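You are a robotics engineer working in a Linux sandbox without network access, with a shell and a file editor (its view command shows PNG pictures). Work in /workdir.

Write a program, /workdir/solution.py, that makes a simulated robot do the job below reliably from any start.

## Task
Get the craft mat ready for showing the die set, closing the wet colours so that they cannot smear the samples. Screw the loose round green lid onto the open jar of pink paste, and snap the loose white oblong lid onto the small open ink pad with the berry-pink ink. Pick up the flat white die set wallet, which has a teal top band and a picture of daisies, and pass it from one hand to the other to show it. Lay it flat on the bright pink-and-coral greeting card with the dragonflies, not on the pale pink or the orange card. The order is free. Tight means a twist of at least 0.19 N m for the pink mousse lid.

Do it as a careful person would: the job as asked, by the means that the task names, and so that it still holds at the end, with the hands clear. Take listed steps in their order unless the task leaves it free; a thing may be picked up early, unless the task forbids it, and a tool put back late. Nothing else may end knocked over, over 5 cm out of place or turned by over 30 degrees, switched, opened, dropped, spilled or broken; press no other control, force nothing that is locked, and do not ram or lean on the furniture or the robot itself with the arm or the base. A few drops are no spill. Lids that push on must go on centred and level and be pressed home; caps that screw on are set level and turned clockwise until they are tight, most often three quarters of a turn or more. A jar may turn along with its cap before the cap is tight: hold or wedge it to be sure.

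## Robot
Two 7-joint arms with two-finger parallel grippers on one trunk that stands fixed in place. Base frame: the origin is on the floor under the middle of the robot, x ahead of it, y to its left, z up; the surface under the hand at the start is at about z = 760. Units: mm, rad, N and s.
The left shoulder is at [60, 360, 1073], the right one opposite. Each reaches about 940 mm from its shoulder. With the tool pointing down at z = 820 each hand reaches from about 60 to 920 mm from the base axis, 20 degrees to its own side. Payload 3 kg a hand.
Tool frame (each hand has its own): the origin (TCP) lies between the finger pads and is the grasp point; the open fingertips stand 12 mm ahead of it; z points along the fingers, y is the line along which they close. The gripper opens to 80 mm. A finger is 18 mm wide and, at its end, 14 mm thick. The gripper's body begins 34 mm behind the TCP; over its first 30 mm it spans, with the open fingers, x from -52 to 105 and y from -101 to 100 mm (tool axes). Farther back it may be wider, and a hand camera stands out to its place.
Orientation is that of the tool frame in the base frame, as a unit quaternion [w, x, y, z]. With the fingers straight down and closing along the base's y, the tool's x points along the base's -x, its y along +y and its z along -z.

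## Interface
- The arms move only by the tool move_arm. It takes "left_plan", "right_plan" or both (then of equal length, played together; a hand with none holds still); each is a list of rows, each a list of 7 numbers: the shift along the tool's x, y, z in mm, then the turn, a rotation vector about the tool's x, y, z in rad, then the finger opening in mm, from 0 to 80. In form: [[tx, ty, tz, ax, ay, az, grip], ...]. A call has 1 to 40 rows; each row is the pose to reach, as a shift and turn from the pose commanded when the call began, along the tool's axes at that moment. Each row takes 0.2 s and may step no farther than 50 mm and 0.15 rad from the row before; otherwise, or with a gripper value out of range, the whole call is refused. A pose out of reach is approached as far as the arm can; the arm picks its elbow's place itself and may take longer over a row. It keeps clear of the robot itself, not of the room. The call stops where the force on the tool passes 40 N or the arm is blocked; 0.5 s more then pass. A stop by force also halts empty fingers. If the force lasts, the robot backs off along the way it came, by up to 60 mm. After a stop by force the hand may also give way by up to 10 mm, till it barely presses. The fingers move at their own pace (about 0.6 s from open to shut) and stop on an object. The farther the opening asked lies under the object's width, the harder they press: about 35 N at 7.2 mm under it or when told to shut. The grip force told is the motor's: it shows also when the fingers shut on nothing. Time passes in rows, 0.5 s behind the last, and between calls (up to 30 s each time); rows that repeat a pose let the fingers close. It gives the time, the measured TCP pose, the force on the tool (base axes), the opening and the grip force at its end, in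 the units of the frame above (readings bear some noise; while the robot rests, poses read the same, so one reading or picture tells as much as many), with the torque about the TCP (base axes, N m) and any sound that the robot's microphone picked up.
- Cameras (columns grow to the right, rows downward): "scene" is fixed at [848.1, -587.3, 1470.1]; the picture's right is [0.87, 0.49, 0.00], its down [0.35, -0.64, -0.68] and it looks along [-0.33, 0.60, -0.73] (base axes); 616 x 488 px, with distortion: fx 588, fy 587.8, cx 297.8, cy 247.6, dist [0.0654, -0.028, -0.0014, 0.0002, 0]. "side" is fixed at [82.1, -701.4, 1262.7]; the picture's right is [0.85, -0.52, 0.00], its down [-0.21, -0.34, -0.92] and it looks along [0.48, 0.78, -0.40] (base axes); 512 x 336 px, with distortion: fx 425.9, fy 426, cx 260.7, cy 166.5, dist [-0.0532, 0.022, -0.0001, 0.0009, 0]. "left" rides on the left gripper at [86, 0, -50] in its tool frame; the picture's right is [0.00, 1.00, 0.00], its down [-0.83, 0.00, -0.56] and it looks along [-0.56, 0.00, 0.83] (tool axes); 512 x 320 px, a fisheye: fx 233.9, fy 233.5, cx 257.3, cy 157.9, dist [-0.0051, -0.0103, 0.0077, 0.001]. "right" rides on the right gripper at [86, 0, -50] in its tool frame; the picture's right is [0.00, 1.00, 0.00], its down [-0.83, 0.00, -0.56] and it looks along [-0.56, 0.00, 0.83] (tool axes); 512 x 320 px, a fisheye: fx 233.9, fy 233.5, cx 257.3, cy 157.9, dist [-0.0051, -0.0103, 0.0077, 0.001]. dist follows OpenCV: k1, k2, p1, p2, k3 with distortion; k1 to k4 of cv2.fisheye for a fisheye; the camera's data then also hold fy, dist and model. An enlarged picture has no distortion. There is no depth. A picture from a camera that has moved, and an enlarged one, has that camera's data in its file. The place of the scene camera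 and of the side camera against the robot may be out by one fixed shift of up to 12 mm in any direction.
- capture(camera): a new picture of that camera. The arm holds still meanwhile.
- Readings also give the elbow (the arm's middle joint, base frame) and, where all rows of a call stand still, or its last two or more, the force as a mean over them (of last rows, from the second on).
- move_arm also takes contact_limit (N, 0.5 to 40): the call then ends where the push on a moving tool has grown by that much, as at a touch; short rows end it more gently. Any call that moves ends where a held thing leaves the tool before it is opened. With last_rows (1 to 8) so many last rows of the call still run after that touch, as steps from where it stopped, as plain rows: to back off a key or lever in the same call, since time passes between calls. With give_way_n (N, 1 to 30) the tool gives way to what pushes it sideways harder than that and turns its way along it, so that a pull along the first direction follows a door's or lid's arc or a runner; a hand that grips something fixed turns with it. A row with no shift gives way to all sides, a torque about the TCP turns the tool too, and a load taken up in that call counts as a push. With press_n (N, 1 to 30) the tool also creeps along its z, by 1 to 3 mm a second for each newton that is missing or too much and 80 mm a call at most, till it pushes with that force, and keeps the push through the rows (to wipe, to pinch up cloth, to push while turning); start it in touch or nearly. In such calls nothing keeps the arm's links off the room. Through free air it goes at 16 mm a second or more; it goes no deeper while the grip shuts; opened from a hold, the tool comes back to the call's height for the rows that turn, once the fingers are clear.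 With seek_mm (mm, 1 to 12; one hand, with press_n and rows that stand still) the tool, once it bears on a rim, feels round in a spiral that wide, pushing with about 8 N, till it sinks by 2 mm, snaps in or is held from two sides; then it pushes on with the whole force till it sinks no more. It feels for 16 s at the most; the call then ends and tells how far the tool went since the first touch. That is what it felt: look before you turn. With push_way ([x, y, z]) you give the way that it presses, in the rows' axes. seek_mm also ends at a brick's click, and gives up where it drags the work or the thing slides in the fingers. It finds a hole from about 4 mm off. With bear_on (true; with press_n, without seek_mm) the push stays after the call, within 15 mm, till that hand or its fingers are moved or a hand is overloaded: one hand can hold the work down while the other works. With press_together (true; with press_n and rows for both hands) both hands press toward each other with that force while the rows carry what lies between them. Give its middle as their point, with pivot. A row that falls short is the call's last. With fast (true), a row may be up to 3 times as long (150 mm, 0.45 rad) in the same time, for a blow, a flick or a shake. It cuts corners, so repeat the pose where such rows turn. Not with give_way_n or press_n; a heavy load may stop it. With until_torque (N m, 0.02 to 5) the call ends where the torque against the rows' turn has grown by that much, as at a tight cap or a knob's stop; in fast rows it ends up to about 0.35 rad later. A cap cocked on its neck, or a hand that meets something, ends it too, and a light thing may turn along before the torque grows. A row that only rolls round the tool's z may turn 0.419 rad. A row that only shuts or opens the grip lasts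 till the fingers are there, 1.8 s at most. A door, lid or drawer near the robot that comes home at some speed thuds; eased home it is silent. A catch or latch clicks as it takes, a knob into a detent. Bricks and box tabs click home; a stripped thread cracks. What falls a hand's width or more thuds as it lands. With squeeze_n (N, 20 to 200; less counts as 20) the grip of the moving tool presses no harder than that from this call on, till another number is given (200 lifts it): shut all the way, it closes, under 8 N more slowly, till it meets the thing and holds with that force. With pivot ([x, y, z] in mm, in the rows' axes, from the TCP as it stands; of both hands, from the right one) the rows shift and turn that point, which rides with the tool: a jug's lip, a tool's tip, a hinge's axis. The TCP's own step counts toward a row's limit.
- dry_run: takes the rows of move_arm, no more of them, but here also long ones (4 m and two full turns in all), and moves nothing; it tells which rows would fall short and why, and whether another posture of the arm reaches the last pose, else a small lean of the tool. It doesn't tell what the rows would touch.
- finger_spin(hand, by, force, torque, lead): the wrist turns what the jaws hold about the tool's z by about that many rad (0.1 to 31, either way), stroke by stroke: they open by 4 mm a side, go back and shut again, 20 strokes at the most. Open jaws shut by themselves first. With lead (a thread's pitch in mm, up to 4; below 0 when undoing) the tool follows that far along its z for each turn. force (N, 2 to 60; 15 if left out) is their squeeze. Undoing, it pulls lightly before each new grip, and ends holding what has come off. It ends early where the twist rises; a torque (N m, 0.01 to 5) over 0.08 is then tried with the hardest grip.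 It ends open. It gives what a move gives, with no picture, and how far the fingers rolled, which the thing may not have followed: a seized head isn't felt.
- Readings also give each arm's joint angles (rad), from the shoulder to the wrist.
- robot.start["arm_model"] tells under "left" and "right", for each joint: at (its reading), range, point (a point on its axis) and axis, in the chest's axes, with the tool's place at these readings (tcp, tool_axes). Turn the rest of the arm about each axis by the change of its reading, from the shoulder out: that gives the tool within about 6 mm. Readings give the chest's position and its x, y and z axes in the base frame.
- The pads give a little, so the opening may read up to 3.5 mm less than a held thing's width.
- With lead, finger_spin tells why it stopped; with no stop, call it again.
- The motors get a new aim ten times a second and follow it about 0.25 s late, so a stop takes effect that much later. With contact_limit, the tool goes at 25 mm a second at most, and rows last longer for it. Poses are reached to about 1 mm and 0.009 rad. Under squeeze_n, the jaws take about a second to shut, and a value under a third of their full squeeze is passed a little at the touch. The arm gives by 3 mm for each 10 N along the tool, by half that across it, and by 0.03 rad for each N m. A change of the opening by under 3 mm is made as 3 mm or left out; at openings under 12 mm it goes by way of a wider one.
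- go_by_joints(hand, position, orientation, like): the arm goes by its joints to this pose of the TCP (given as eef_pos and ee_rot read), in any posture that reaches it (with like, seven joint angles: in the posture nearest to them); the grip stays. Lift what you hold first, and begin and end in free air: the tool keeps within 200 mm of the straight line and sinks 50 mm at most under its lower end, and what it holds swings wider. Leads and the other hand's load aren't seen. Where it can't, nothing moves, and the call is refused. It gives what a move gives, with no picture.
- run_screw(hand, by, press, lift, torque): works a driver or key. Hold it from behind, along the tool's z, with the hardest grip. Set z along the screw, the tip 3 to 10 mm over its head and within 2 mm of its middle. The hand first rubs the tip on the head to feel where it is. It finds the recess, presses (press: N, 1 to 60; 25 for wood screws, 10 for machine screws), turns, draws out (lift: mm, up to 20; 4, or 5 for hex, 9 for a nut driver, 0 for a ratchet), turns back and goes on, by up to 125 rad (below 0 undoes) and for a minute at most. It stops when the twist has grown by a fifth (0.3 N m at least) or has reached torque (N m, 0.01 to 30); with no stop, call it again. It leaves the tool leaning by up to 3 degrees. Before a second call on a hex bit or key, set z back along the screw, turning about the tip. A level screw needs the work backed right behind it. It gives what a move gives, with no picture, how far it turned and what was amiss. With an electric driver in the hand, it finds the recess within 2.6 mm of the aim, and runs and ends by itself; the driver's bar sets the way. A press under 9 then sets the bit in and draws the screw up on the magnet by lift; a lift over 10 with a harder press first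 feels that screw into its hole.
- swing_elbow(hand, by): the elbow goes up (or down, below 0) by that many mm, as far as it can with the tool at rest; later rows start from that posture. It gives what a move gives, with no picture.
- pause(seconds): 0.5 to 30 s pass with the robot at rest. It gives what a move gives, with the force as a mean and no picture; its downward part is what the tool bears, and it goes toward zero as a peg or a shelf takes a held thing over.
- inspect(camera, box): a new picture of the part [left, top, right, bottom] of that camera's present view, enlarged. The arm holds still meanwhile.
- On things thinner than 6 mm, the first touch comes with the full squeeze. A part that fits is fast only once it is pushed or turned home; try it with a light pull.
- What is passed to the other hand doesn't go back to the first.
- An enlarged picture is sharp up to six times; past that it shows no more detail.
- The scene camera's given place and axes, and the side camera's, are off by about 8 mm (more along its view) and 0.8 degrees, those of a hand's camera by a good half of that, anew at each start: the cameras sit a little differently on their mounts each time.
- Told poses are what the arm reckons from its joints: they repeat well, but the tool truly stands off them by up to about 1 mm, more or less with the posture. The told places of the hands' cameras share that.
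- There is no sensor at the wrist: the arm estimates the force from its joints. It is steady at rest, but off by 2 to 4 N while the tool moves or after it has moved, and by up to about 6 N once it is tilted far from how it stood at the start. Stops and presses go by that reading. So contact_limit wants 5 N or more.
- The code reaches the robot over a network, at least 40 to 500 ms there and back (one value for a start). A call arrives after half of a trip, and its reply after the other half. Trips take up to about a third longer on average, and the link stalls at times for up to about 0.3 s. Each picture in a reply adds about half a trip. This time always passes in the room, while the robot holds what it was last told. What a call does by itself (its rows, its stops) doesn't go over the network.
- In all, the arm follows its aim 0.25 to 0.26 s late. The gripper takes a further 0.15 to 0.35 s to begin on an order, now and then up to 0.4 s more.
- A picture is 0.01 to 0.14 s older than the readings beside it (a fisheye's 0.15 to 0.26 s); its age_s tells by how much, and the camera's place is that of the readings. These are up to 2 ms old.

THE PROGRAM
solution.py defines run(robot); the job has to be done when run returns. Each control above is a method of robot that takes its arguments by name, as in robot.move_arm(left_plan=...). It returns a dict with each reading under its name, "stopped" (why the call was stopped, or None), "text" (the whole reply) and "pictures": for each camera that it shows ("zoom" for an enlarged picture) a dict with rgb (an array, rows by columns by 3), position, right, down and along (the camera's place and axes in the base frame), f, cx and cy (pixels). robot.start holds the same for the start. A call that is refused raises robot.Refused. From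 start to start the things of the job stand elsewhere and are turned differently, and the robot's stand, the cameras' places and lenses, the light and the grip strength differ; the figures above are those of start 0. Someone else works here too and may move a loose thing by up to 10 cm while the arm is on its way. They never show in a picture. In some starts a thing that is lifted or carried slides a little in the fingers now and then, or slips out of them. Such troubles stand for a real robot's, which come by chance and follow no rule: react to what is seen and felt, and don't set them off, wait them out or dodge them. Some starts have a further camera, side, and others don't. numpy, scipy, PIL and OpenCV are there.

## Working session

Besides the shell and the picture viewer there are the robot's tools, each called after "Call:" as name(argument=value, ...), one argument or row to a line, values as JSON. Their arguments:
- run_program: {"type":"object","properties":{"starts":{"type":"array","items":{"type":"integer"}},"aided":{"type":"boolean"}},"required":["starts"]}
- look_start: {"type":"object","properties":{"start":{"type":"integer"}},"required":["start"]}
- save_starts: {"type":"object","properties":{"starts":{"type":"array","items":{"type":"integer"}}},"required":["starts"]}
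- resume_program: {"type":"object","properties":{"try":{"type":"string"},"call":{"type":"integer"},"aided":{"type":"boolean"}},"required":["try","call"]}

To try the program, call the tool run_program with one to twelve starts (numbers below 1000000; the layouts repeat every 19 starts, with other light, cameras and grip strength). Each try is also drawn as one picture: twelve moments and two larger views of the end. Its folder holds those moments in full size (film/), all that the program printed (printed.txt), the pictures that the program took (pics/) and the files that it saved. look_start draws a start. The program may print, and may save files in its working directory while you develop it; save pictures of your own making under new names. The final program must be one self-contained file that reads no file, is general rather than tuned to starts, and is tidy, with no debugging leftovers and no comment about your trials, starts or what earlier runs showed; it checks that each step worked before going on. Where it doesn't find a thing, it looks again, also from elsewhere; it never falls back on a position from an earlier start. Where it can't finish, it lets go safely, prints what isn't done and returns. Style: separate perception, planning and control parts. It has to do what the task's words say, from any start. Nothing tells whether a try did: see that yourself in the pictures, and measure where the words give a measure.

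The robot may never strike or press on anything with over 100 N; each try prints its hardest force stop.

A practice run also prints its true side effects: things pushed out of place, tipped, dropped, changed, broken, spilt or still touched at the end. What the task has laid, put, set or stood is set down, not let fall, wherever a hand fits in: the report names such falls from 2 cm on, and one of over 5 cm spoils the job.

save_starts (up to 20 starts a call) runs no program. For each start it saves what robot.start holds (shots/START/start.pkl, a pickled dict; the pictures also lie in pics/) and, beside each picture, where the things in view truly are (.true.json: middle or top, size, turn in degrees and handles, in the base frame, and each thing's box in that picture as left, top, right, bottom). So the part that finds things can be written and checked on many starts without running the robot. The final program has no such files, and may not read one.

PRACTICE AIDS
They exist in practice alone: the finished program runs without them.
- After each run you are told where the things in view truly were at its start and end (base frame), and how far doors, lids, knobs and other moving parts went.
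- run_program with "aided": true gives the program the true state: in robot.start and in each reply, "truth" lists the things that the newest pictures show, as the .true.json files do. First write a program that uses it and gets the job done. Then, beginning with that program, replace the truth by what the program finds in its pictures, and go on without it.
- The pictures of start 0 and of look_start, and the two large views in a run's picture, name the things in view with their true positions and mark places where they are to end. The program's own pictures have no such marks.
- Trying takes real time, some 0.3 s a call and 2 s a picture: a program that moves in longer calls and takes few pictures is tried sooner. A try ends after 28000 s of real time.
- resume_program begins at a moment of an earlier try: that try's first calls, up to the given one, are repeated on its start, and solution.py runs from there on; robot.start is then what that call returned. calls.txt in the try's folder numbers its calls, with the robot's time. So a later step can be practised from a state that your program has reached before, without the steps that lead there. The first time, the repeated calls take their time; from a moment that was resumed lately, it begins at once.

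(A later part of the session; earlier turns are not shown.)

Call:
run_program(
  starts=[494,495,496,497,498,500,501,503,504,507,508,511],
)

```text
start 494: the program ran to its end; ended at 435 s after 241 calls; force stops 0; side effects: none; picture: runs/032_start494/film.png
truly, at the start (base frame, mm): pink mousse jar middle [786.0, -202.0, 784.0], turned 152.0 degrees; pink dye ink pad middle [539.0, -157.0, 773.0], turned -66.0 degrees; die set wallet middle [362.0, 130.0, 848.0], turned -90.0 degrees; dragonfly greeting card middle [646.0, 99.0, 769.0], turned -85.0 degrees; yellow blending tool middle [510.0, -305.0, 796.0], turned -90.0 degrees; die wallet cover middle [362.0, 130.0, 850.0], turned to -0.0 degrees (shut 0.0, open 178.0); dragonfly greeting card front middle [646.0, 99.0, 771.0], turned to -0.0 degrees (shut 0.0, open 178.0); pink blending tool middle [580.0, -305.0, 796.0], turned -90.0 degrees; coral dye pad lid middle [556.0, -194.0, 778.0], turned -66.0 degrees; flower folder flap middle [639.0, 254.0, 774.0], turned to -0.0 degrees (shut 0.0, open 178.0); flower embossing folder middle [639.0, 254.0, 772.0], turned -68.0 degrees; coral dye ink pad middle [556.0, -194.0, 773.0], turned -66.0 degrees; pink dye pad lid middle [400.0, -170.0, 766.0], turned -90.0 degrees; leaf folder flap middle [607.0, 289.0, 769.0], turned to -0.0 degrees (shut 0.0, open 178.0); leaf embossing folder middle [607.0, 289.0, 767.0], turned -59.0 degrees; glass craft mat middle [645.0, 47.0, 763.0], turned -90.0 degrees
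truly, at the end (base frame, mm): pink mousse jar middle [786.0, -201.0, 784.0], turned 133.0 degrees; pink dye ink pad middle [540.0, -156.0, 773.0], turned -66.0 degrees; die set wallet middle [646.0, 94.0, 775.0], turned -85.0 degrees; dragonfly greeting card middle [646.0, 99.0, 770.0], turned -85.0 degrees; wooden stamp middle [485.0, -405.0, 772.0], turned -82.0 degrees; yellow blending tool middle [510.0, -305.0, 796.0], turned -90.0 degrees; wooden stamp middle [550.0, -390.0, 772.0], turned -96.0 degrees; pink blending tool middle [580.0, -305.0, 796.0], turned -90.0 degrees; peach card blank front middle [560.0, 515.0, 764.0], turned to 2.4 degrees (shut 0.0, open 178.0); peach card blank middle [560.0, 515.0, 760.0], turned -92.0 degrees; cream card panel middle [545.0, -535.0, 760.0], turned -87.0 degrees; leaf folder flap middle [607.0, 289.0, 769.0], turned to -0.0 degrees (shut 0.0, open 178.0); leaf embossing folder middle [607.0, 289.0, 767.0], turned -59.0 degrees; white blending tool middle [650.0, -302.0, 796.0], turned -90.0 degrees; coral dye pad lid middle [556.0, -194.0, 778.0], turned -66.0 degrees; punch lever middle [699.0, -390.0, 807.0], turned to -0.0 degrees (shut 0.0, open 15.0)
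truly, parts that move: die wallet cover turns from 0 (shut) to 178 (open) degrees: -0 at the start, -0.1 to -0 on the way, -0 at the end; dragonfly greeting card front turns from 0 (shut) to 178 (open) degrees: -0 at the start, -0 to -0 on the way, -0 at the end; flower folder flap turns from 0 (shut) to 178 (open) degrees: -0 at the start, -0 to -0 on the way, -0 at the end; leaf folder flap turns from 0 (shut) to 178 (open) degrees: -0 at the start, -0 to -0 on the way, -0 at the end; orange card flap turns from 0 (shut) to 178 (open) degrees: -0 at the start, -0 to -0 on the way, -0 at the end; pale pink greeting card front turns from 0 (shut) to 178 (open) degrees: -0 at the start, -0 to -0 on the way, -0 at the end; peach card blank front turns from 0 (shut) to 178 (open) degrees: 2.4 at the start, 2.4 to 2.4 on the way, 2.4 at the end; punch lever turns from 0 (shut) to 15 (open) degrees: -0 at the start, -0 to -0 on the way, -0 at the end

start 495: the program ran to its end; ended at 409 s after 228 calls; force stops 0; side effects: none; picture: runs/032_start495/film.png
truly, at the start (base frame, mm): pink mousse jar middle [831.0, -167.0, 784.0], turned 65.0 degrees; pink dye ink pad middle [589.0, -107.0, 773.0], turned -66.0 degrees; die set wallet middle [412.0, 180.0, 848.0], turned -90.0 degrees; dragonfly greeting card middle [696.0, 149.0, 769.0], turned -85.0 degrees; yellow blending tool middle [560.0, -255.0, 796.0], turned -90.0 degrees; wooden stamp middle [535.0, -355.0, 772.0], turned -82.0 degrees; pink blending tool middle [630.0, -255.0, 796.0], turned -90.0 degrees; flower folder flap middle [689.0, 304.0, 774.0], turned to -0.0 degrees (shut 0.0, open 178.0); flower embossing folder middle [689.0, 304.0, 772.0], turned -68.0 degrees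; dragonfly greeting card front middle [696.0, 149.0, 771.0], turned to -0.0 degrees (shut 0.0, open 178.0); die wallet cover middle [412.0, 180.0, 850.0], turned to -0.0 degrees (shut 0.0, open 178.0); wooden stamp middle [600.0, -340.0, 772.0], turned -96.0 degrees; leaf folder flap middle [657.0, 339.0, 769.0], turned to -0.0 degrees (shut 0.0, open 178.0); leaf embossing folder middle [657.0, 339.0, 767.0], turned -59.0 degrees; flower folder sleeve middle [719.0, 316.0, 773.0], turned -68.0 degrees; coral dye pad lid middle [606.0, -144.0, 778.0], turned -66.0 degrees
truly, at the end (base frame, mm): pink mousse jar middle [832.0, -166.0, 784.0], turned 19.0 degrees; pink dye ink pad middle [589.0, -106.0, 773.0], turned -66.0 degrees; die set wallet middle [698.0, 142.0, 775.0], turned -86.0 degrees; dragonfly greeting card middle [696.0, 149.0, 770.0], turned -84.0 degrees; wooden stamp middle [535.0, -355.0, 772.0], turned -82.0 degrees; yellow blending tool middle [560.0, -255.0, 796.0], turned -90.0 degrees; wooden stamp middle [600.0, -340.0, 772.0], turned -96.0 degrees; wooden card rack middle [440.0, 180.0, 803.0], turned -90.0 degrees; cream card panel middle [595.0, -485.0, 760.0], turned -87.0 degrees; peach card blank front middle [610.0, 565.0, 764.0], turned to 2.4 degrees (shut 0.0, open 178.0); pink blending tool middle [630.0, -255.0, 796.0], turned -90.0 degrees; peach card blank middle [610.0, 565.0, 760.0], turned -92.0 degrees; leaf folder flap middle [657.0, 339.0, 769.0], turned to -0.0 degrees (shut 0.0, open 178.0); leaf embossing folder middle [657.0, 339.0, 767.0], turned -59.0 degrees; blue cleaning cloth middle [358.0, -692.0, 761.0], its own corners [[251.0, -595.0, 761.0], [259.0, -793.0, 761.0], [458.0, -785.0, 761.0], [450.0, -588.0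, 761.0]], 100% lying open; flower folder flap middle [689.0, 304.0, 774.0], turned to -0.0 degrees (shut 0.0, open 178.0)
truly, parts that move: flower folder flap turns from 0 (shut) to 178 (open) degrees: -0 at the start, -0 to -0 on the way, -0 at the end; dragonfly greeting card front turns from 0 (shut) to 178 (open) degrees: -0 at the start, -0 to -0 on the way, -0 at the end; die wallet cover turns from 0 (shut) to 178 (open) degrees: -0 at the start, -0.1 to -0 on the way, -0 at the end; leaf folder flap turns from 0 (shut) to 178 (open) degrees: -0 at the start, -0 to -0 on the way, -0 at the end; white card blank front turns from 0 (shut) to 178 (open) degrees: 2.4 at the start, 2.4 to 2.4 on the way, 2.4 at the end; pale pink greeting card front turns from 0 (shut) to 178 (open) degrees: -0 at the start, -0 to -0 on the way, -0 at the end; orange card flap turns from 0 (shut) to 178 (open) degrees: -0 at the start, -0 to -0 on the way, -0 at the end; peach card blank front turns from 0 (shut) to 178 (open) degrees: 2.4 at the start, 2.4 to 2.4 on the way, 2.4 at the end

start 496: the program ran to its end; ended at 408 s after 238 calls; force stops 0; side effects: none; picture: runs/032_start496/film.png
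truly, at the start (base frame, mm): pink mousse jar middle [783.0, -204.0, 784.0], turned -113.0 degrees; pink dye ink pad middle [539.0, -157.0, 773.0], turned -66.0 degrees; die set wallet middle [362.0, 130.0, 848.0], turned -90.0 degrees; dragonfly greeting card middle [646.0, 99.0, 769.0], turned -85.0 degrees; die wallet cover middle [362.0, 130.0, 850.0], turned to -0.0 degrees (shut 0.0, open 178.0); yellow blending tool middle [510.0, -305.0, 796.0], turned -90.0 degrees; dragonfly greeting card front middle [646.0, 99.0, 771.0], turned to -0.0 degrees (shut 0.0, open 178.0); wooden card rack middle [390.0, 130.0, 803.0], turned -90.0 degrees; pink blending tool middle [580.0, -305.0, 796.0], turned -90.0 degrees; flower folder flap middle [639.0, 254.0, 774.0], turned to -0.0 degrees (shut 0.0, open 178.0); flower embossing folder middle [639.0, 254.0, 772.0], turned -68.0 degrees; leaf folder flap middle [607.0, 289.0, 769.0], turned to -0.0 degrees (shut 0.0, open 178.0); glass craft mat middle [645.0, 47.0, 763.0], turned -90.0 degrees; leaf embossing folder middle [607.0, 289.0, 767.0], turned -59.0 degrees; white blending tool middle [650.0, -302.0, 796.0], turned -90.0 degrees; wooden stamp middle [550.0, -390.0, 772.0], turned -96.0 degrees
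truly, at the end (base frame, mm): pink mousse jar middle [783.0, -203.0, 784.0], turned -129.0 degrees; pink dye ink pad middle [539.0, -157.0, 773.0], turned -66.0 degrees; die set wallet middle [648.0, 95.0, 775.0], turned -85.0 degrees; dragonfly greeting card middle [646.0, 99.0, 770.0], turned -85.0 degrees; wooden stamp middle [485.0, -405.0, 772.0], turned -82.0 degrees; yellow blending tool middle [510.0, -305.0, 796.0], turned -90.0 degrees; wooden stamp middle [550.0, -390.0, 772.0], turned -96.0 degrees; pink blending tool middle [580.0, -305.0, 796.0], turned -90.0 degrees; peach card blank front middle [560.0, 515.0, 764.0], turned to 2.4 degrees (shut 0.0, open 178.0); peach card blank middle [560.0, 515.0, 760.0], turned -92.0 degrees; cream card panel middle [545.0, -535.0, 760.0], turned -87.0 degrees; leaf folder flap middle [607.0, 289.0, 769.0], turned to -0.0 degrees (shut 0.0, open 178.0); leaf embossing folder middle [607.0, 289.0, 767.0], turned -59.0 degrees; white blending tool middle [650.0, -302.0, 796.0], turned -90.0 degrees; coral dye pad lid middle [556.0, -194.0, 778.0], turned -66.0 degrees; punch lever middle [699.0, -390.0, 807.0], turned to -0.0 degrees (shut 0.0, open 15.0)
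truly, parts that move: die wallet cover turns from 0 (shut) to 178 (open) degrees: -0 at the start, -0 to -0 on the way, -0 at the end; dragonfly greeting card front turns from 0 (shut) to 178 (open) degrees: -0 at the start, -0 to -0 on the way, -0 at the end; flower folder flap turns from 0 (shut) to 178 (open) degrees: -0 at the start, -0 to -0 on the way, -0 at the end; leaf folder flap turns from 0 (shut) to 178 (open) degrees: -0 at the start, -0 to -0 on the way, -0 at the end; orange card flap turns from 0 (shut) to 178 (open) degrees: -0 at the start, -0 to -0 on the way, -0 at the end; punch lever turns from 0 (shut) to 15 (open) degrees: -0 at the start, -0 to -0 on the way, -0 at the end; pale pink greeting card front turns from 0 (shut) to 178 (open) degrees: -0 at the start, -0 to -0 on the way, -0 at the end; peach card blank front turns from 0 (shut) to 178 (open) degrees: 2.4 at the start, 2.4 to 2.4 on the way, 2.4 at the end

start 497: the program ran to its end; ended at 492 s after 247 calls; force stops 0; side effects: none; picture: runs/032_start497/film.png
truly, at the start (base frame, mm): pink mousse jar middle [771.0, -224.0, 784.0], turned 90.0 degrees; pink dye ink pad middle [539.0, -157.0, 773.0], turned -66.0 degrees; die set wallet middle [362.0, 130.0, 848.0], turned -90.0 degrees; dragonfly greeting card middle [646.0, 99.0, 769.0], turned -85.0 degrees; flower folder flap middle [639.0, 254.0, 774.0], turned to -0.0 degrees (shut 0.0, open 178.0); flower embossing folder middle [639.0, 254.0, 772.0], turned -68.0 degrees; dragonfly greeting card front middle [646.0, 99.0, 771.0], turned to -0.0 degrees (shut 0.0, open 178.0); flower folder sleeve middle [669.0, 266.0, 773.0], turned -68.0 degrees; leaf folder flap middle [607.0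, 289.0, 769.0], turned to -0.0 degrees (shut 0.0, open 178.0); leaf embossing folder middle [607.0, 289.0, 767.0], turned -59.0 degrees; yellow blending tool middle [510.0, -305.0, 796.0], turned -90.0 degrees; glass craft mat middle [645.0, 47.0, 763.0], turned -90.0 degrees; pink blending tool middle [580.0, -305.0, 796.0], turned -90.0 degrees; leaf folder sleeve middle [634.0, 305.0, 768.0], turned -59.0 degrees; white blending tool middle [650.0, -302.0, 796.0], turned -90.0 degrees; wooden stamp middle [550.0, -390.0, 772.0], turned -96.0 degrees
truly, at the end (base frame, mm): pink mousse jar middle [772.0, -223.0, 784.0], turned 40.0 degrees; pink dye ink pad middle [539.0, -157.0, 773.0], turned -66.0 degrees; die set wallet middle [651.0, 93.0, 775.0], turned -86.0 degrees; dragonfly greeting card middle [646.0, 99.0, 770.0], turned -84.0 degrees; wooden stamp middle [485.0, -405.0, 772.0], turned -82.0 degrees; yellow blending tool middle [510.0, -305.0, 796.0], turned -90.0 degrees; wooden stamp middle [550.0, -390.0, 772.0], turned -96.0 degrees; pink blending tool middle [580.0, -305.0, 796.0], turned -90.0 degrees; peach card blank front middle [560.0, 515.0, 764.0], turned to 2.4 degrees (shut 0.0, open 178.0); peach card blank middle [560.0, 515.0, 760.0], turned -92.0 degrees; cream card panel middle [545.0, -535.0, 760.0], turned -87.0 degrees; leaf folder flap middle [607.0, 289.0, 769.0], turned to -0.0 degrees (shut 0.0, open 178.0); leaf embossing folder middle [607.0, 289.0, 767.0], turned -59.0 degrees; white blending tool middle [650.0, -302.0, 796.0], turned -90.0 degrees; coral dye pad lid middle [556.0, -194.0, 778.0], turned -66.0 degrees; punch lever middle [699.0, -390.0, 807.0], turned to -0.0 degrees (shut 0.0, open 15.0)
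truly, parts that move: flower folder flap turns from 0 (shut) to 178 (open) degrees: -0 at the start, -0 to -0 on the way, -0 at the end; dragonfly greeting card front turns from 0 (shut) to 178 (open) degrees: -0 at the start, -0 to -0 on the way, -0 at the end; leaf folder flap turns from 0 (shut) to 178 (open) degrees: -0 at the start, -0 to -0 on the way, -0 at the end; pale pink greeting card front turns from 0 (shut) to 178 (open) degrees: -0 at the start, -0 to -0 on the way, -0 at the end; die wallet cover turns from 0 (shut) to 178 (open) degrees: -0 at the start, -0.1 to -0 on the way, -0 at the end; orange card flap turns from 0 (shut) to 178 (open) degrees: -0 at the start, -0 to -0 on the way, -0 at the end; peach card blank front turns from 0 (shut) to 178 (open) degrees: 2.4 at the start, 2.4 to 2.4 on the way, 2.4 at the end; punch lever turns from 0 (shut) to 15 (open) degrees: -0 at the start, -0 to -0 on the way, -0 at the end

start 498: the program ran to its end; ended at 442 s after 247 calls; force stops 0; side effects: none; picture: runs/032_start498/film.png
truly, at the start (base frame, mm): pink mousse jar middle [832.0, -103.0, 784.0], turned 1.0 degrees; pink dye ink pad middle [589.0, -107.0, 773.0], turned -66.0 degrees; die set wallet middle [412.0, 180.0, 848.0], turned -90.0 degrees; dragonfly greeting card middle [696.0, 149.0, 769.0], turned -85.0 degrees; die wallet cover middle [412.0, 180.0, 850.0], turned to -0.0 degrees (shut 0.0, open 178.0); pink blending tool middle [630.0, -255.0, 796.0], turned -90.0 degrees; white blending tool middle [700.0, -252.0, 796.0], turned -90.0 degrees; yellow blending tool middle [560.0, -255.0, 796.0], turned -90.0 degrees; dragonfly greeting card front middle [696.0, 149.0, 771.0], turned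 to -0.0 degrees (shut 0.0, open 178.0); punch lever middle [749.0, -340.0, 807.0], turned to -0.0 degrees (shut 0.0, open 15.0); flower folder flap middle [689.0, 304.0, 774.0], turned to -0.0 degrees (shut 0.0, open 178.0); flower embossing folder middle [689.0, 304.0, 772.0], turned -68.0 degrees; wooden card rack middle [440.0, 180.0, 803.0], turned -90.0 degrees; wooden stamp middle [600.0, -340.0, 772.0], turned -96.0 degrees; leaf folder flap middle [657.0, 339.0, 769.0], turned to -0.0 degrees (shut 0.0, open 178.0); glass craft mat middle [695.0, 97.0, 763.0], turned -90.0 degrees
truly, at the end (base frame, mm): pink mousse jar middle [832.0, -103.0, 784.0], turned -54.0 degrees; pink dye ink pad middle [589.0, -106.0, 773.0], turned -66.0 degrees; die set wallet middle [697.0, 144.0, 775.0], turned -85.0 degrees; dragonfly greeting card middle [696.0, 149.0, 770.0], turned -84.0 degrees; wooden stamp middle [535.0, -355.0, 772.0], turned -82.0 degrees; yellow blending tool middle [560.0, -255.0, 796.0], turned -90.0 degrees; wooden stamp middle [600.0, -340.0, 772.0], turned -96.0 degrees; cream card panel middle [595.0, -485.0, 760.0], turned -87.0 degrees; wooden card rack middle [440.0, 180.0, 803.0], turned -90.0 degrees; pink blending tool middle [630.0, -255.0, 796.0], turned -90.0 degrees; peach card blank front middle [610.0, 565.0, 764.0], turned to 2.4 degrees (shut 0.0, open 178.0); peach card blank middle [610.0, 565.0, 760.0], turned -92.0 degrees; leaf folder flap middle [657.0, 339.0, 769.0], turned to -0.0 degrees (shut 0.0, open 178.0); leaf embossing folder middle [657.0, 339.0, 767.0], turned -59.0 degrees; blue cleaning cloth middle [358.0, -692.0, 761.0], its own corners [[251.0, -595.0, 761.0], [259.0, -793.0, 761.0], [458.0, -785.0, 761.0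], [450.0, -588.0, 761.0]], 100% lying open; flower folder flap middle [689.0, 305.0, 774.0], turned to -0.0 degrees (shut 0.0, open 178.0)
truly, parts that move: die wallet cover turns from 0 (shut) to 178 (open) degrees: -0 at the start, -0 to -0 on the way, -0 at the end; dragonfly greeting card front turns from 0 (shut) to 178 (open) degrees: -0 at the start, -0 to -0 on the way, -0 at the end; punch lever turns from 0 (shut) to 15 (open) degrees: -0 at the start, -0 to -0 on the way, -0 at the end; flower folder flap turns from 0 (shut) to 178 (open) degrees: -0 at the start, -0 to -0 on the way, -0 at the end; leaf folder flap turns from 0 (shut) to 178 (open) degrees: -0 at the start, -0 to -0 on the way, -0 at the end; orange card flap turns from 0 (shut) to 178 (open) degrees: -0 at the start, -0 to -0 on the way, -0 at the end; white card blank front turns from 0 (shut) to 178 (open) degrees: 2.4 at the start, 2.4 to 2.4 on the way, 2.4 at the end; pale pink greeting card front turns from 0 (shut) to 178 (open) degrees: -0 at the start, -0 to -0 on the way, -0 at the end

start 500: the program ran to its end; ended at 401 s after 242 calls; force stops 0; side effects: none; picture: runs/032_start500/film.png
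truly, at the start (base frame, mm): pink mousse jar middle [832.0, -60.0, 784.0], turned -138.0 degrees; pink dye ink pad middle [589.0, -57.0, 773.0], turned -66.0 degrees; die set wallet middle [413.0, 230.0, 848.0], turned -90.0 degrees; dragonfly greeting card middle [697.0, 199.0, 769.0], turned -85.0 degrees; die wallet cover middle [413.0, 230.0, 850.0], turned to -0.0 degrees (shut 0.0, open 178.0); yellow pigment pad lid middle [719.0, -68.0, 815.0], turned -119.0 degrees; white blending tool middle [700.0, -202.0, 796.0], turned -90.0 degrees; pink blending tool middle [630.0, -205.0, 796.0], turned -90.0 degrees; yellow pigment ink pad middle [719.0, -68.0, 809.0], turned -119.0 degrees; red pigment pad lid middle [720.0, -66.0, 797.0], turned -114.0 degrees; punch lever middle [749.0, -290.0, 807.0], turned to -0.0 degrees (shut 0.0, open 15.0); yellow blending tool middle [560.0, -205.0, 796.0], turned -90.0 degrees; red pigment ink pad middle [720.0, -66.0, 791.0], turned -114.0 degrees; coral dye pad lid middle [606.0, -94.0, 778.0], turned -66.0 degrees; wooden card rack middle [440.0, 230.0, 803.0], turned -90.0 degrees; green pigment pad lid middle [718.0, -63.0, 779.0], turned -112.0 degrees
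truly, at the end (base frame, mm): pink mousse jar middle [833.0, -60.0, 784.0], turned 167.0 degrees; pink dye ink pad middle [589.0, -57.0, 773.0], turned -66.0 degrees; die set wallet middle [697.0, 192.0, 775.0], turned -86.0 degrees; dragonfly greeting card middle [696.0, 199.0, 770.0], turned -84.0 degrees; wooden card rack middle [440.0, 230.0, 803.0], turned -90.0 degrees; wooden stamp middle [535.0, -305.0, 772.0], turned -82.0 degrees; cream card panel middle [595.0, -435.0, 760.0], turned -87.0 degrees; wooden stamp middle [600.0, -290.0, 772.0], turned -96.0 degrees; blue cleaning cloth middle [358.0, -642.0, 761.0], its own corners [[251.0, -545.0, 761.0], [259.0, -743.0, 761.0], [458.0, -735.0, 761.0], [450.0, -538.0, 761.0]], 100% lying open; yellow blending tool middle [560.0, -205.0, 796.0], turned -90.0 degrees; leaf folder flap middle [657.0, 389.0, 769.0], turned to -0.0 degrees (shut 0.0, open 178.0); leaf embossing folder middle [657.0, 389.0, 767.0], turned -59.0 degrees; white card blank front middle [585.0, -610.0, 764.0], turned to 2.4 degrees (shut 0.0, open 178.0); white card blank middle [585.0, -610.0, 760.0], turned -92.0 degrees; flower folder flap middle [689.0, 354.0, 774.0], turned to -0.0 degrees (shut 0.0, open 178.0); peach card blank front middle [610.0, 615.0, 764.0], turned to 2.4 degrees (shut 0.0, open 178.0)
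truly, parts that move: die wallet cover turns from 0 (shut) to 178 (open) degrees: -0 at the start, -0.1 to -0 on the way, -0 at the end; punch lever turns from 0 (shut) to 15 (open) degrees: -0 at the start, -0 to -0 on the way, -0 at the end; flower folder flap turns from 0 (shut) to 178 (open) degrees: -0 at the start, -0 to -0 on the way, -0 at the end; dragonfly greeting card front turns from 0 (shut) to 178 (open) degrees: -0 at the start, -0 to -0 on the way, -0 at the end; leaf folder flap turns from 0 (shut) to 178 (open) degrees: -0 at the start, -0 to -0 on the way, -0 at the end; white card blank front turns from 0 (shut) to 178 (open) degrees: 2.4 at the start, 2.4 to 2.4 on the way, 2.4 at the end; orange card flap turns from 0 (shut) to 178 (open) degrees: -0 at the start, -0 to -0 on the way, -0 at the end; pale pink greeting card front turns from 0 (shut) to 178 (open) degrees: -0 at the start, -0 to -0 on the way, -0 at the end

start 501: the program ran to its end; ended at 416 s after 247 calls; force stops 0; side effects: none; picture: runs/032_start501/film.png
truly, at the start (base frame, mm): pink mousse jar middle [832.0, -172.0, 784.0], turned -16.0 degrees; pink dye ink pad middle [589.0, -107.0, 773.0], turned -66.0 degrees; die set wallet middle [412.0, 180.0, 848.0], turned -90.0 degrees; dragonfly greeting card middle [696.0, 149.0, 769.0], turned -85.0 degrees; dragonfly greeting card front middle [696.0, 149.0, 771.0], turned to -0.0 degrees (shut 0.0, open 178.0); yellow blending tool middle [560.0, -255.0, 796.0], turned -90.0 degrees; die wallet cover middle [412.0, 180.0, 850.0], turned to -0.0 degrees (shut 0.0, open 178.0); glass craft mat middle [695.0, 97.0, 763.0], turned -90.0 degrees; pink blending tool middle [630.0, -255.0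, 796.0], turned -90.0 degrees; flower folder flap middle [689.0, 304.0, 774.0], turned to -0.0 degrees (shut 0.0, open 178.0); flower embossing folder middle [689.0, 304.0, 772.0], turned -68.0 degrees; wooden stamp middle [600.0, -340.0, 772.0], turned -96.0 degrees; wooden stamp middle [535.0, -355.0, 772.0], turned -82.0 degrees; wooden card rack middle [440.0, 180.0, 803.0], turned -90.0 degrees; leaf folder flap middle [657.0, 339.0, 769.0], turned to -0.0 degrees (shut 0.0, open 178.0); orange card flap middle [635.0, 25.0, 768.0], turned to -0.0 degrees (shut 0.0, open 178.0)
truly, at the end (base frame, mm): pink mousse jar middle [832.0, -171.0, 784.0], turned -73.0 degrees; pink dye ink pad middle [583.0, -108.0, 773.0], turned -65.0 degrees; die set wallet middle [698.0, 143.0, 775.0], turned -86.0 degrees; dragonfly greeting card middle [696.0, 149.0, 770.0], turned -85.0 degrees; wooden stamp middle [535.0, -355.0, 772.0], turned -82.0 degrees; yellow blending tool middle [560.0, -255.0, 796.0], turned -90.0 degrees; wooden stamp middle [600.0, -340.0, 772.0], turned -96.0 degrees; wooden card rack middle [440.0, 180.0, 803.0], turned -90.0 degrees; cream card panel middle [595.0, -485.0, 760.0], turned -87.0 degrees; pink blending tool middle [630.0, -255.0, 796.0], turned -90.0 degrees; peach card blank front middle [610.0, 565.0, 764.0], turned to 2.4 degrees (shut 0.0, open 178.0); peach card blank middle [610.0, 565.0, 760.0], turned -92.0 degrees; leaf folder flap middle [657.0, 339.0, 769.0], turned to -0.0 degrees (shut 0.0, open 178.0); leaf embossing folder middle [657.0, 339.0, 767.0], turned -59.0 degrees; blue cleaning cloth middle [358.0, -692.0, 761.0], its own corners [[251.0, -595.0, 761.0], [259.0, -793.0, 761.0], [458.0, -785.0, 761.0],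 [450.0, -588.0, 761.0]], 100% lying open; flower folder flap middle [689.0, 305.0, 774.0], turned to -0.0 degrees (shut 0.0, open 178.0)
truly, parts that move: dragonfly greeting card front turns from 0 (shut) to 178 (open) degrees: -0 at the start, -0 to -0 on the way, -0 at the end; die wallet cover turns from 0 (shut) to 178 (open) degrees: -0 at the start, -0 to -0 on the way, -0 at the end; flower folder flap turns from 0 (shut) to 178 (open) degrees: -0 at the start, -0 to -0 on the way, -0 at the end; leaf folder flap turns from 0 (shut) to 178 (open) degrees: -0 at the start, -0 to -0 on the way, -0 at the end; orange card flap turns from 0 (shut) to 178 (open) degrees: -0 at the start, -0 to -0 on the way, -0 at the end; pale pink greeting card front turns from 0 (shut) to 178 (open) degrees: -0 at the start, -0 to -0 on the way, -0 at the end; white card blank front turns from 0 (shut) to 178 (open) degrees: 2.4 at the start, 2.4 to 2.4 on the way, 2.4 at the end; peach card blank front turns from 0 (shut) to 178 (open) degrees: 2.4 at the start, 2.4 to 2.4 on the way, 2.4 at the end

start 503: the program ran to its end; ended at 396 s after 230 calls; force stops 0; side effects: none; picture: runs/032_start503/film.png
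truly, at the start (base frame, mm): pink mousse jar middle [836.0, -92.0, 784.0], turned 30.0 degrees; pink dye ink pad middle [589.0, -107.0, 773.0], turned -66.0 degrees; die set wallet middle [412.0, 180.0, 848.0], turned -90.0 degrees; dragonfly greeting card middle [696.0, 149.0, 769.0], turned -85.0 degrees; yellow blending tool middle [560.0, -255.0, 796.0], turned -90.0 degrees; pink blending tool middle [630.0, -255.0, 796.0], turned -90.0 degrees; coral dye pad lid middle [606.0, -144.0, 778.0], turned -66.0 degrees; coral dye ink pad middle [606.0, -144.0, 773.0], turned -66.0 degrees; die wallet cover middle [412.0, 180.0, 850.0], turned to -0.0 degrees (shut 0.0, open 178.0); white blending tool middle [700.0, -252.0, 796.0], turned -90.0 degrees; yellow pigment pad lid middle [719.0, -118.0, 815.0], turned -119.0 degrees; wooden stamp middle [600.0, -340.0, 772.0], turned -96.0 degrees; yellow pigment ink pad middle [719.0, -118.0, 809.0], turned -119.0 degrees; wooden stamp middle [535.0, -355.0, 772.0], turned -82.0 degrees; pink dye pad lid middle [450.0, -120.0, 766.0], turned -90.0 degrees; red pigment pad lid middle [720.0, -116.0, 797.0], turned -114.0 degrees
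truly, at the end (base frame, mm): pink mousse jar middle [837.0, -92.0, 784.0], turned 23.0 degrees; pink dye ink pad middle [588.0, -106.0, 773.0], turned -66.0 degrees; die set wallet middle [696.0, 142.0, 775.0], turned -86.0 degrees; dragonfly greeting card middle [696.0, 149.0, 770.0], turned -84.0 degrees; wooden stamp middle [535.0, -355.0, 772.0], turned -82.0 degrees; yellow blending tool middle [560.0, -255.0, 796.0], turned -90.0 degrees; wooden stamp middle [600.0, -340.0, 772.0], turned -96.0 degrees; wooden card rack middle [440.0, 180.0, 803.0], turned -90.0 degrees; cream card panel middle [595.0, -485.0, 760.0], turned -87.0 degrees; pink blending tool middle [630.0, -255.0, 796.0], turned -90.0 degrees; peach card blank front middle [610.0, 565.0, 764.0], turned to 2.4 degrees (shut 0.0, open 178.0); peach card blank middle [610.0, 565.0, 760.0], turned -92.0 degrees; leaf folder flap middle [657.0, 339.0, 769.0], turned to -0.0 degrees (shut 0.0, open 178.0); leaf embossing folder middle [657.0, 339.0, 767.0], turned -59.0 degrees; blue cleaning cloth middle [358.0, -692.0, 761.0], its own corners [[251.0, -595.0, 761.0], [259.0, -793.0, 761.0], [458.0, -785.0, 761.0], [450.0, -588.0, 761.0]], 100% lying open; flower folder flap middle [689.0, 304.0, 774.0], turned to -0.0 degrees (shut 0.0, open 178.0)
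truly, parts that move: die wallet cover turns from 0 (shut) to 178 (open) degrees: -0 at the start, -0.1 to -0 on the way, -0 at the end; leaf folder flap turns from 0 (shut) to 178 (open) degrees: -0 at the start, -0 to -0 on the way, -0 at the end; flower folder flap turns from 0 (shut) to 178 (open) degrees: -0 at the start, -0 to -0 on the way, -0 at the end; dragonfly greeting card front turns from 0 (shut) to 178 (open) degrees: -0 at the start, -0 to -0 on the way, -0 at the end; white card blank front turns from 0 (shut) to 178 (open) degrees: 2.4 at the start, 2.4 to 2.4 on the way, 2.4 at the end; pale pink greeting card front turns from 0 (shut) to 178 (open) degrees: -0 at the start, -0 to -0 on the way, -0 at the end; orange card flap turns from 0 (shut) to 178 (open) degrees: -0 at the start, -0 to -0 on the way, -0 at the end; peach card blank front turns from 0 (shut) to 178 (open) degrees: 2.4 at the start, 2.4 to 2.4 on the way, 2.4 at the end

start 504: the program ran to its end; ended at 452 s after 248 calls; force stops 0; side effects: none; picture: runs/032_start504/film.png
truly, at the start (base frame, mm): pink mousse jar middle [787.0, -90.0, 784.0], turned 29.0 degrees; pink dye ink pad middle [539.0, -107.0, 773.0], turned -66.0 degrees; die set wallet middle [362.0, 180.0, 848.0], turned -90.0 degrees; dragonfly greeting card middle [646.0, 149.0, 769.0], turned -85.0 degrees; white blending tool middle [650.0, -252.0, 796.0], turned -90.0 degrees; yellow pigment pad lid middle [669.0, -118.0, 815.0], turned -119.0 degrees; yellow pigment ink pad middle [669.0, -118.0, 809.0], turned -119.0 degrees; pink blending tool middle [580.0, -255.0, 796.0], turned -90.0 degrees; punch lever middle [699.0, -340.0, 807.0], turned to -0.0 degrees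 (shut 0.0, open 15.0); red pigment pad lid middle [670.0, -116.0, 797.0], turned -114.0 degrees; red pigment ink pad middle [670.0, -116.0, 791.0], turned -114.0 degrees; green pigment pad lid middle [668.0, -113.0, 779.0], turned -112.0 degrees; green pigment ink pad middle [668.0, -113.0, 773.0], turned -112.0 degrees; coral dye pad lid middle [556.0, -144.0, 778.0], turned -66.0 degrees; flower punch middle [700.0, -340.0, 778.0], turned -90.0 degrees; yellow blending tool middle [510.0, -255.0, 796.0], turned -90.0 degrees
truly, at the end (base frame, mm): pink mousse jar middle [787.0, -90.0, 784.0], turned -27.0 degrees; pink dye ink pad middle [539.0, -106.0, 773.0], turned -66.0 degrees; die set wallet middle [645.0, 142.0, 775.0], turned -85.0 degrees; dragonfly greeting card middle [646.0, 149.0, 770.0], turned -84.0 degrees; wooden stamp middle [485.0, -355.0, 772.0], turned -82.0 degrees; wooden stamp middle [550.0, -340.0, 772.0], turned -96.0 degrees; yellow blending tool middle [510.0, -255.0, 796.0], turned -90.0 degrees; cream card panel middle [545.0, -485.0, 760.0], turned -87.0 degrees; wooden card rack middle [390.0, 180.0, 803.0], turned -90.0 degrees; pink blending tool middle [580.0, -255.0, 796.0], turned -90.0 degrees; leaf folder flap middle [607.0, 339.0, 769.0], turned to -0.0 degrees (shut 0.0, open 178.0); peach card blank front middle [560.0, 565.0, 764.0], turned to 2.4 degrees (shut 0.0, open 178.0); leaf embossing folder middle [607.0, 339.0, 767.0], turned -59.0 degrees; peach card blank middle [560.0, 565.0, 760.0], turned -92.0 degrees; leaf folder sleeve middle [634.0, 355.0, 768.0], turned -59.0 degrees; flower folder flap middle [639.0, 304.0, 774.0], turned to -0.0 degrees (shut 0.0, open 178.0)
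truly, parts that move: punch lever turns from 0 (shut) to 15 (open) degrees: -0 at the start, -0 to -0 on the way, -0 at the end; dragonfly greeting card front turns from 0 (shut) to 178 (open) degrees: -0 at the start, -0 to -0 on the way, -0 at the end; flower folder flap turns from 0 (shut) to 178 (open) degrees: -0 at the start, -0 to -0 on the way, -0 at the end; leaf folder flap turns from 0 (shut) to 178 (open) degrees: -0 at the start, -0 to -0 on the way, -0 at the end; die wallet cover turns from 0 (shut) to 178 (open) degrees: -0 at the start, -0 to -0 on the way, -0 at the end; orange card flap turns from 0 (shut) to 178 (open) degrees: -0 at the start, -0 to -0 on the way, -0 at the end; white card blank front turns from 0 (shut) to 178 (open) degrees: 2.4 at the start, 2.4 to 2.4 on the way, 2.4 at the end; pale pink greeting card front turns from 0 (shut) to 178 (open) degrees: -0 at the start, -0 to -0 on the way, -0 at the end

start 507: the program ran to its end; ended at 447 s after 246 calls; force stops 0; side effects: none; picture: runs/032_start507/film.png
truly, at the start (base frame, mm): pink mousse jar middle [782.0, -194.0, 784.0], turned -141.0 degrees; pink dye ink pad middle [539.0, -157.0, 773.0], turned -66.0 degrees; die set wallet middle [362.0, 130.0, 848.0], turned -90.0 degrees; dragonfly greeting card middle [646.0, 99.0, 769.0], turned -85.0 degrees; yellow blending tool middle [510.0, -305.0, 796.0], turned -90.0 degrees; pink blending tool middle [580.0, -305.0, 796.0], turned -90.0 degrees; wooden stamp middle [550.0, -390.0, 772.0], turned -96.0 degrees; wooden stamp middle [485.0, -405.0, 772.0], turned -82.0 degrees; die wallet cover middle [362.0, 130.0, 850.0], turned to -0.0 degrees (shut 0.0, open 178.0); white blending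 tool middle [650.0, -302.0, 796.0], turned -90.0 degrees; coral dye pad lid middle [556.0, -194.0, 778.0], turned -66.0 degrees; coral dye ink pad middle [556.0, -194.0, 773.0], turned -66.0 degrees; wooden card rack middle [390.0, 130.0, 803.0], turned -90.0 degrees; punch lever middle [699.0, -390.0, 807.0], turned to -0.0 degrees (shut 0.0, open 15.0); flower folder flap middle [639.0, 254.0, 774.0], turned to -0.0 degrees (shut 0.0, open 178.0); leaf folder flap middle [607.0, 289.0, 769.0], turned to -0.0 degrees (shut 0.0, open 178.0)
truly, at the end (base frame, mm): pink mousse jar middle [783.0, -194.0, 784.0], turned -159.0 degrees; pink dye ink pad middle [539.0, -156.0, 773.0], turned -66.0 degrees; die set wallet middle [647.0, 95.0, 775.0], turned -86.0 degrees; dragonfly greeting card middle [646.0, 99.0, 770.0], turned -84.0 degrees; wooden stamp middle [485.0, -405.0, 772.0], turned -82.0 degrees; yellow blending tool middle [510.0, -305.0, 796.0], turned -90.0 degrees; wooden stamp middle [550.0, -390.0, 772.0], turned -96.0 degrees; pink blending tool middle [580.0, -305.0, 796.0], turned -90.0 degrees; peach card blank front middle [560.0, 515.0, 764.0], turned to 2.4 degrees (shut 0.0, open 178.0); peach card blank middle [560.0, 515.0, 760.0], turned -92.0 degrees; cream card panel middle [545.0, -535.0, 760.0], turned -87.0 degrees; leaf folder flap middle [607.0, 289.0, 769.0], turned to -0.0 degrees (shut 0.0, open 178.0); leaf embossing folder middle [607.0, 289.0, 767.0], turned -59.0 degrees; white blending tool middle [650.0, -302.0, 796.0], turned -90.0 degrees; coral dye pad lid middle [556.0, -194.0, 778.0], turned -66.0 degrees; punch lever middle [699.0, -390.0, 807.0], turned to -0.0 degrees (shut 0.0, open 15.0)
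truly, parts that move: die wallet cover turns from 0 (shut) to 178 (open) degrees: -0 at the start, -0.1 to -0 on the way, -0 at the end; punch lever turns from 0 (shut) to 15 (open) degrees: -0 at the start, -0 to -0 on the way, -0 at the end; flower folder flap turns from 0 (shut) to 178 (open) degrees: -0 at the start, -0 to -0 on the way, -0 at the end; leaf folder flap turns from 0 (shut) to 178 (open) degrees: -0 at the start, -0 to -0 on the way, -0 at the end; dragonfly greeting card front turns from 0 (shut) to 178 (open) degrees: -0 at the start, -0 to -0 on the way, -0 at the end; pale pink greeting card front turns from 0 (shut) to 178 (open) degrees: -0 at the start, -0 to -0 on the way, -0 at the end; orange card flap turns from 0 (shut) to 178 (open) degrees: -0 at the start, -0 to -0 on the way, -0 at the end; peach card blank front turns from 0 (shut) to 178 (open) degrees: 2.4 at the start, 2.4 to 2.4 on the way, 2.4 at the end

start 508: the program ran to its end; ended at 469 s after 273 calls; force stops 0; side effects: none; picture: runs/032_start508/film.png
truly, at the start (base frame, mm): pink mousse jar middle [832.0, -170.0, 784.0], turned 85.0 degrees; pink dye ink pad middle [589.0, -107.0, 773.0], turned -66.0 degrees; die set wallet middle [412.0, 180.0, 848.0], turned -90.0 degrees; dragonfly greeting card middle [696.0, 149.0, 769.0], turned -85.0 degrees; flower folder flap middle [689.0, 304.0, 774.0], turned to -0.0 degrees (shut 0.0, open 178.0); leaf folder flap middle [657.0, 339.0, 769.0], turned to -0.0 degrees (shut 0.0, open 178.0); flower embossing folder middle [689.0, 304.0, 772.0], turned -68.0 degrees; leaf embossing folder middle [657.0, 339.0, 767.0], turned -59.0 degrees; leaf folder sleeve middle [684.0, 355.0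, 768.0], turned -59.0 degrees; flower folder sleeve middle [719.0, 316.0, 773.0], turned -68.0 degrees; blue cleaning cloth middle [358.0, -692.0, 761.0], its own corners [[251.0, -595.0, 761.0], [259.0, -793.0, 761.0], [458.0, -785.0, 761.0], [450.0, -588.0, 761.0]], 100% lying open; dragonfly greeting card front middle [696.0, 149.0, 771.0], turned to -0.0 degrees (shut 0.0, open 178.0); die wallet cover middle [412.0, 180.0, 850.0], turned to -0.0 degrees (shut 0.0, open 178.0); wooden card rack middle [440.0, 180.0, 803.0], turned -90.0 degrees; glass craft mat middle [695.0, 97.0, 763.0], turned -90.0 degrees; white card blank front middle [585.0, -660.0, 764.0], turned to 2.4 degrees (shut 0.0, open 178.0)
truly, at the end (base frame, mm): pink mousse jar middle [832.0, -169.0, 784.0], turned -30.0 degrees; pink dye ink pad middle [590.0, -107.0, 773.0], turned -66.0 degrees; die set wallet middle [697.0, 144.0, 775.0], turned -86.0 degrees; wooden stamp middle [535.0, -355.0, 772.0], turned -82.0 degrees; yellow blending tool middle [560.0, -255.0, 796.0], turned -90.0 degrees; wooden stamp middle [600.0, -340.0, 772.0], turned -96.0 degrees; wooden card rack middle [440.0, 180.0, 803.0], turned -90.0 degrees; cream card panel middle [595.0, -485.0, 760.0], turned -87.0 degrees; pink blending tool middle [630.0, -255.0, 796.0], turned -90.0 degrees; peach card blank front middle [610.0, 565.0, 764.0], turned to 2.4 degrees (shut 0.0, open 178.0); peach card blank middle [610.0, 565.0, 760.0], turned -92.0 degrees; leaf folder flap middle [657.0, 339.0, 769.0], turned to -0.0 degrees (shut 0.0, open 178.0); leaf embossing folder middle [657.0, 339.0, 767.0], turned -59.0 degrees; blue cleaning cloth middle [358.0, -692.0, 761.0], its own corners [[251.0, -595.0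, 761.0], [259.0, -793.0, 761.0], [458.0, -785.0, 761.0], [450.0, -588.0, 761.0]], 100% lying open; flower folder flap middle [689.0, 304.0, 774.0], turned to -0.0 degrees (shut 0.0, open 178.0); white card blank front middle [585.0, -660.0, 764.0], turned to 2.4 degrees (shut 0.0, open 178.0)
truly, parts that move: flower folder flap turns from 0 (shut) to 178 (open) degrees: -0 at the start, -0 to -0 on the way, -0 at the end; leaf folder flap turns from 0 (shut) to 178 (open) degrees: -0 at the start, -0 to -0 on the way, -0 at the end; dragonfly greeting card front turns from 0 (shut) to 178 (open) degrees: -0 at the start, -0 to -0 on the way, -0 at the end; die wallet cover turns from 0 (shut) to 178 (open) degrees: -0 at the start, -0 to -0 on the way, -0 at the end; white card blank front turns from 0 (shut) to 178 (open) degrees: 2.4 at the start, 2.4 to 2.4 on the way, 2.4 at the end; pale pink greeting card front turns from 0 (shut) to 178 (open) degrees: -0 at the start, -0 to -0 on the way, -0 at the end; orange card flap turns from 0 (shut) to 178 (open) degrees: -0 at the start, -0 to -0 on the way, -0 at the end; peach card blank front turns from 0 (shut) to 178 (open) degrees: 2.4 at the start, 2.4 to 2.4 on the way, 2.4 at the end

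start 511: the program ran to its end; ended at 517 s after 245 calls; force stops 0; side effects: none; picture: runs/032_start511/film.png
truly, at the start (base frame, mm): pink mousse jar middle [819.0, -81.0, 784.0], turned 3.0 degrees; pink dye ink pad middle [589.0, -107.0, 773.0], turned -66.0 degrees; die set wallet middle [412.0, 180.0, 848.0], turned -90.0 degrees; dragonfly greeting card middle [696.0, 149.0, 769.0], turned -85.0 degrees; die wallet cover middle [412.0, 180.0, 850.0], turned to -0.0 degrees (shut 0.0, open 178.0); yellow blending tool middle [560.0, -255.0, 796.0], turned -90.0 degrees; coral dye pad lid middle [606.0, -144.0, 778.0], turned -66.0 degrees; pink blending tool middle [630.0, -255.0, 796.0], turned -90.0 degrees; yellow pigment pad lid middle [719.0, -118.0, 815.0], turned -119.0 degrees; coral dye ink pad middle [606.0, -144.0, 773.0], turned -66.0 degrees; yellow pigment ink pad middle [719.0, -118.0, 809.0], turned -119.0 degrees; white blending tool middle [700.0, -252.0, 796.0], turned -90.0 degrees; red pigment pad lid middle [720.0, -116.0, 797.0], turned -114.0 degrees; red pigment ink pad middle [720.0, -116.0, 791.0], turned -114.0 degrees; green pigment pad lid middle [718.0, -113.0, 779.0], turned -112.0 degrees; wooden card rack middle [440.0, 180.0, 803.0], turned -90.0 degrees
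truly, at the end (base frame, mm): pink mousse jar middle [819.0, -80.0, 784.0], turned -14.0 degrees; pink dye ink pad middle [590.0, -107.0, 773.0], turned -66.0 degrees; die set wallet middle [698.0, 145.0, 775.0], turned -86.0 degrees; dragonfly greeting card middle [696.0, 149.0, 770.0], turned -85.0 degrees; wooden stamp middle [535.0, -355.0, 772.0], turned -82.0 degrees; yellow blending tool middle [560.0, -255.0, 796.0], turned -90.0 degrees; wooden stamp middle [600.0, -340.0, 772.0], turned -96.0 degrees; wooden card rack middle [440.0, 180.0, 803.0], turned -90.0 degrees; cream card panel middle [595.0, -485.0, 760.0], turned -87.0 degrees; pink blending tool middle [630.0, -255.0, 796.0], turned -90.0 degrees; peach card blank front middle [610.0, 565.0, 764.0], turned to 2.4 degrees (shut 0.0, open 178.0); peach card blank middle [610.0, 565.0, 760.0], turned -92.0 degrees; leaf folder flap middle [657.0, 339.0, 769.0], turned to -0.0 degrees (shut 0.0, open 178.0); leaf embossing folder middle [657.0, 339.0, 767.0], turned -59.0 degrees; blue cleaning cloth middle [358.0, -692.0, 761.0], its own corners [[251.0, -595.0, 761.0], [259.0, -793.0, 761.0], [458.0, -785.0, 761.0], [450.0, -588.0, 761.0]], 100% lying open; flower folder flap middle [689.0, 304.0, 774.0], turned to -0.0 degrees (shut 0.0, open 178.0)
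truly, parts that move: die wallet cover turns from 0 (shut) to 178 (open) degrees: -0 at the start, -0.1 to -0 on the way, -0 at the end; dragonfly greeting card front turns from 0 (shut) to 178 (open) degrees: -0 at the start, -0 to -0 on the way, -0 at the end; orange card flap turns from 0 (shut) to 178 (open) degrees: -0 at the start, -0 to -0 on the way, -0 at the end; flower folder flap turns from 0 (shut) to 178 (open) degrees: -0 at the start, -0 to -0 on the way, -0 at the end; white card blank front turns from 0 (shut) to 178 (open) degrees: 2.4 at the start, 2.4 to 2.4 on the way, 2.4 at the end; leaf folder flap turns from 0 (shut) to 178 (open) degrees: -0 at the start, -0 to -0 on the way, -0 at the end; pale pink greeting card front turns from 0 (shut) to 178 (open) degrees: -0 at the start, -0 to -0 on the way, -0 at the end; peach card blank front turns from 0 (shut) to 178 (open) degrees: 2.4 at the start, 2.4 to 2.4 on the way, 2.4 at the end
```

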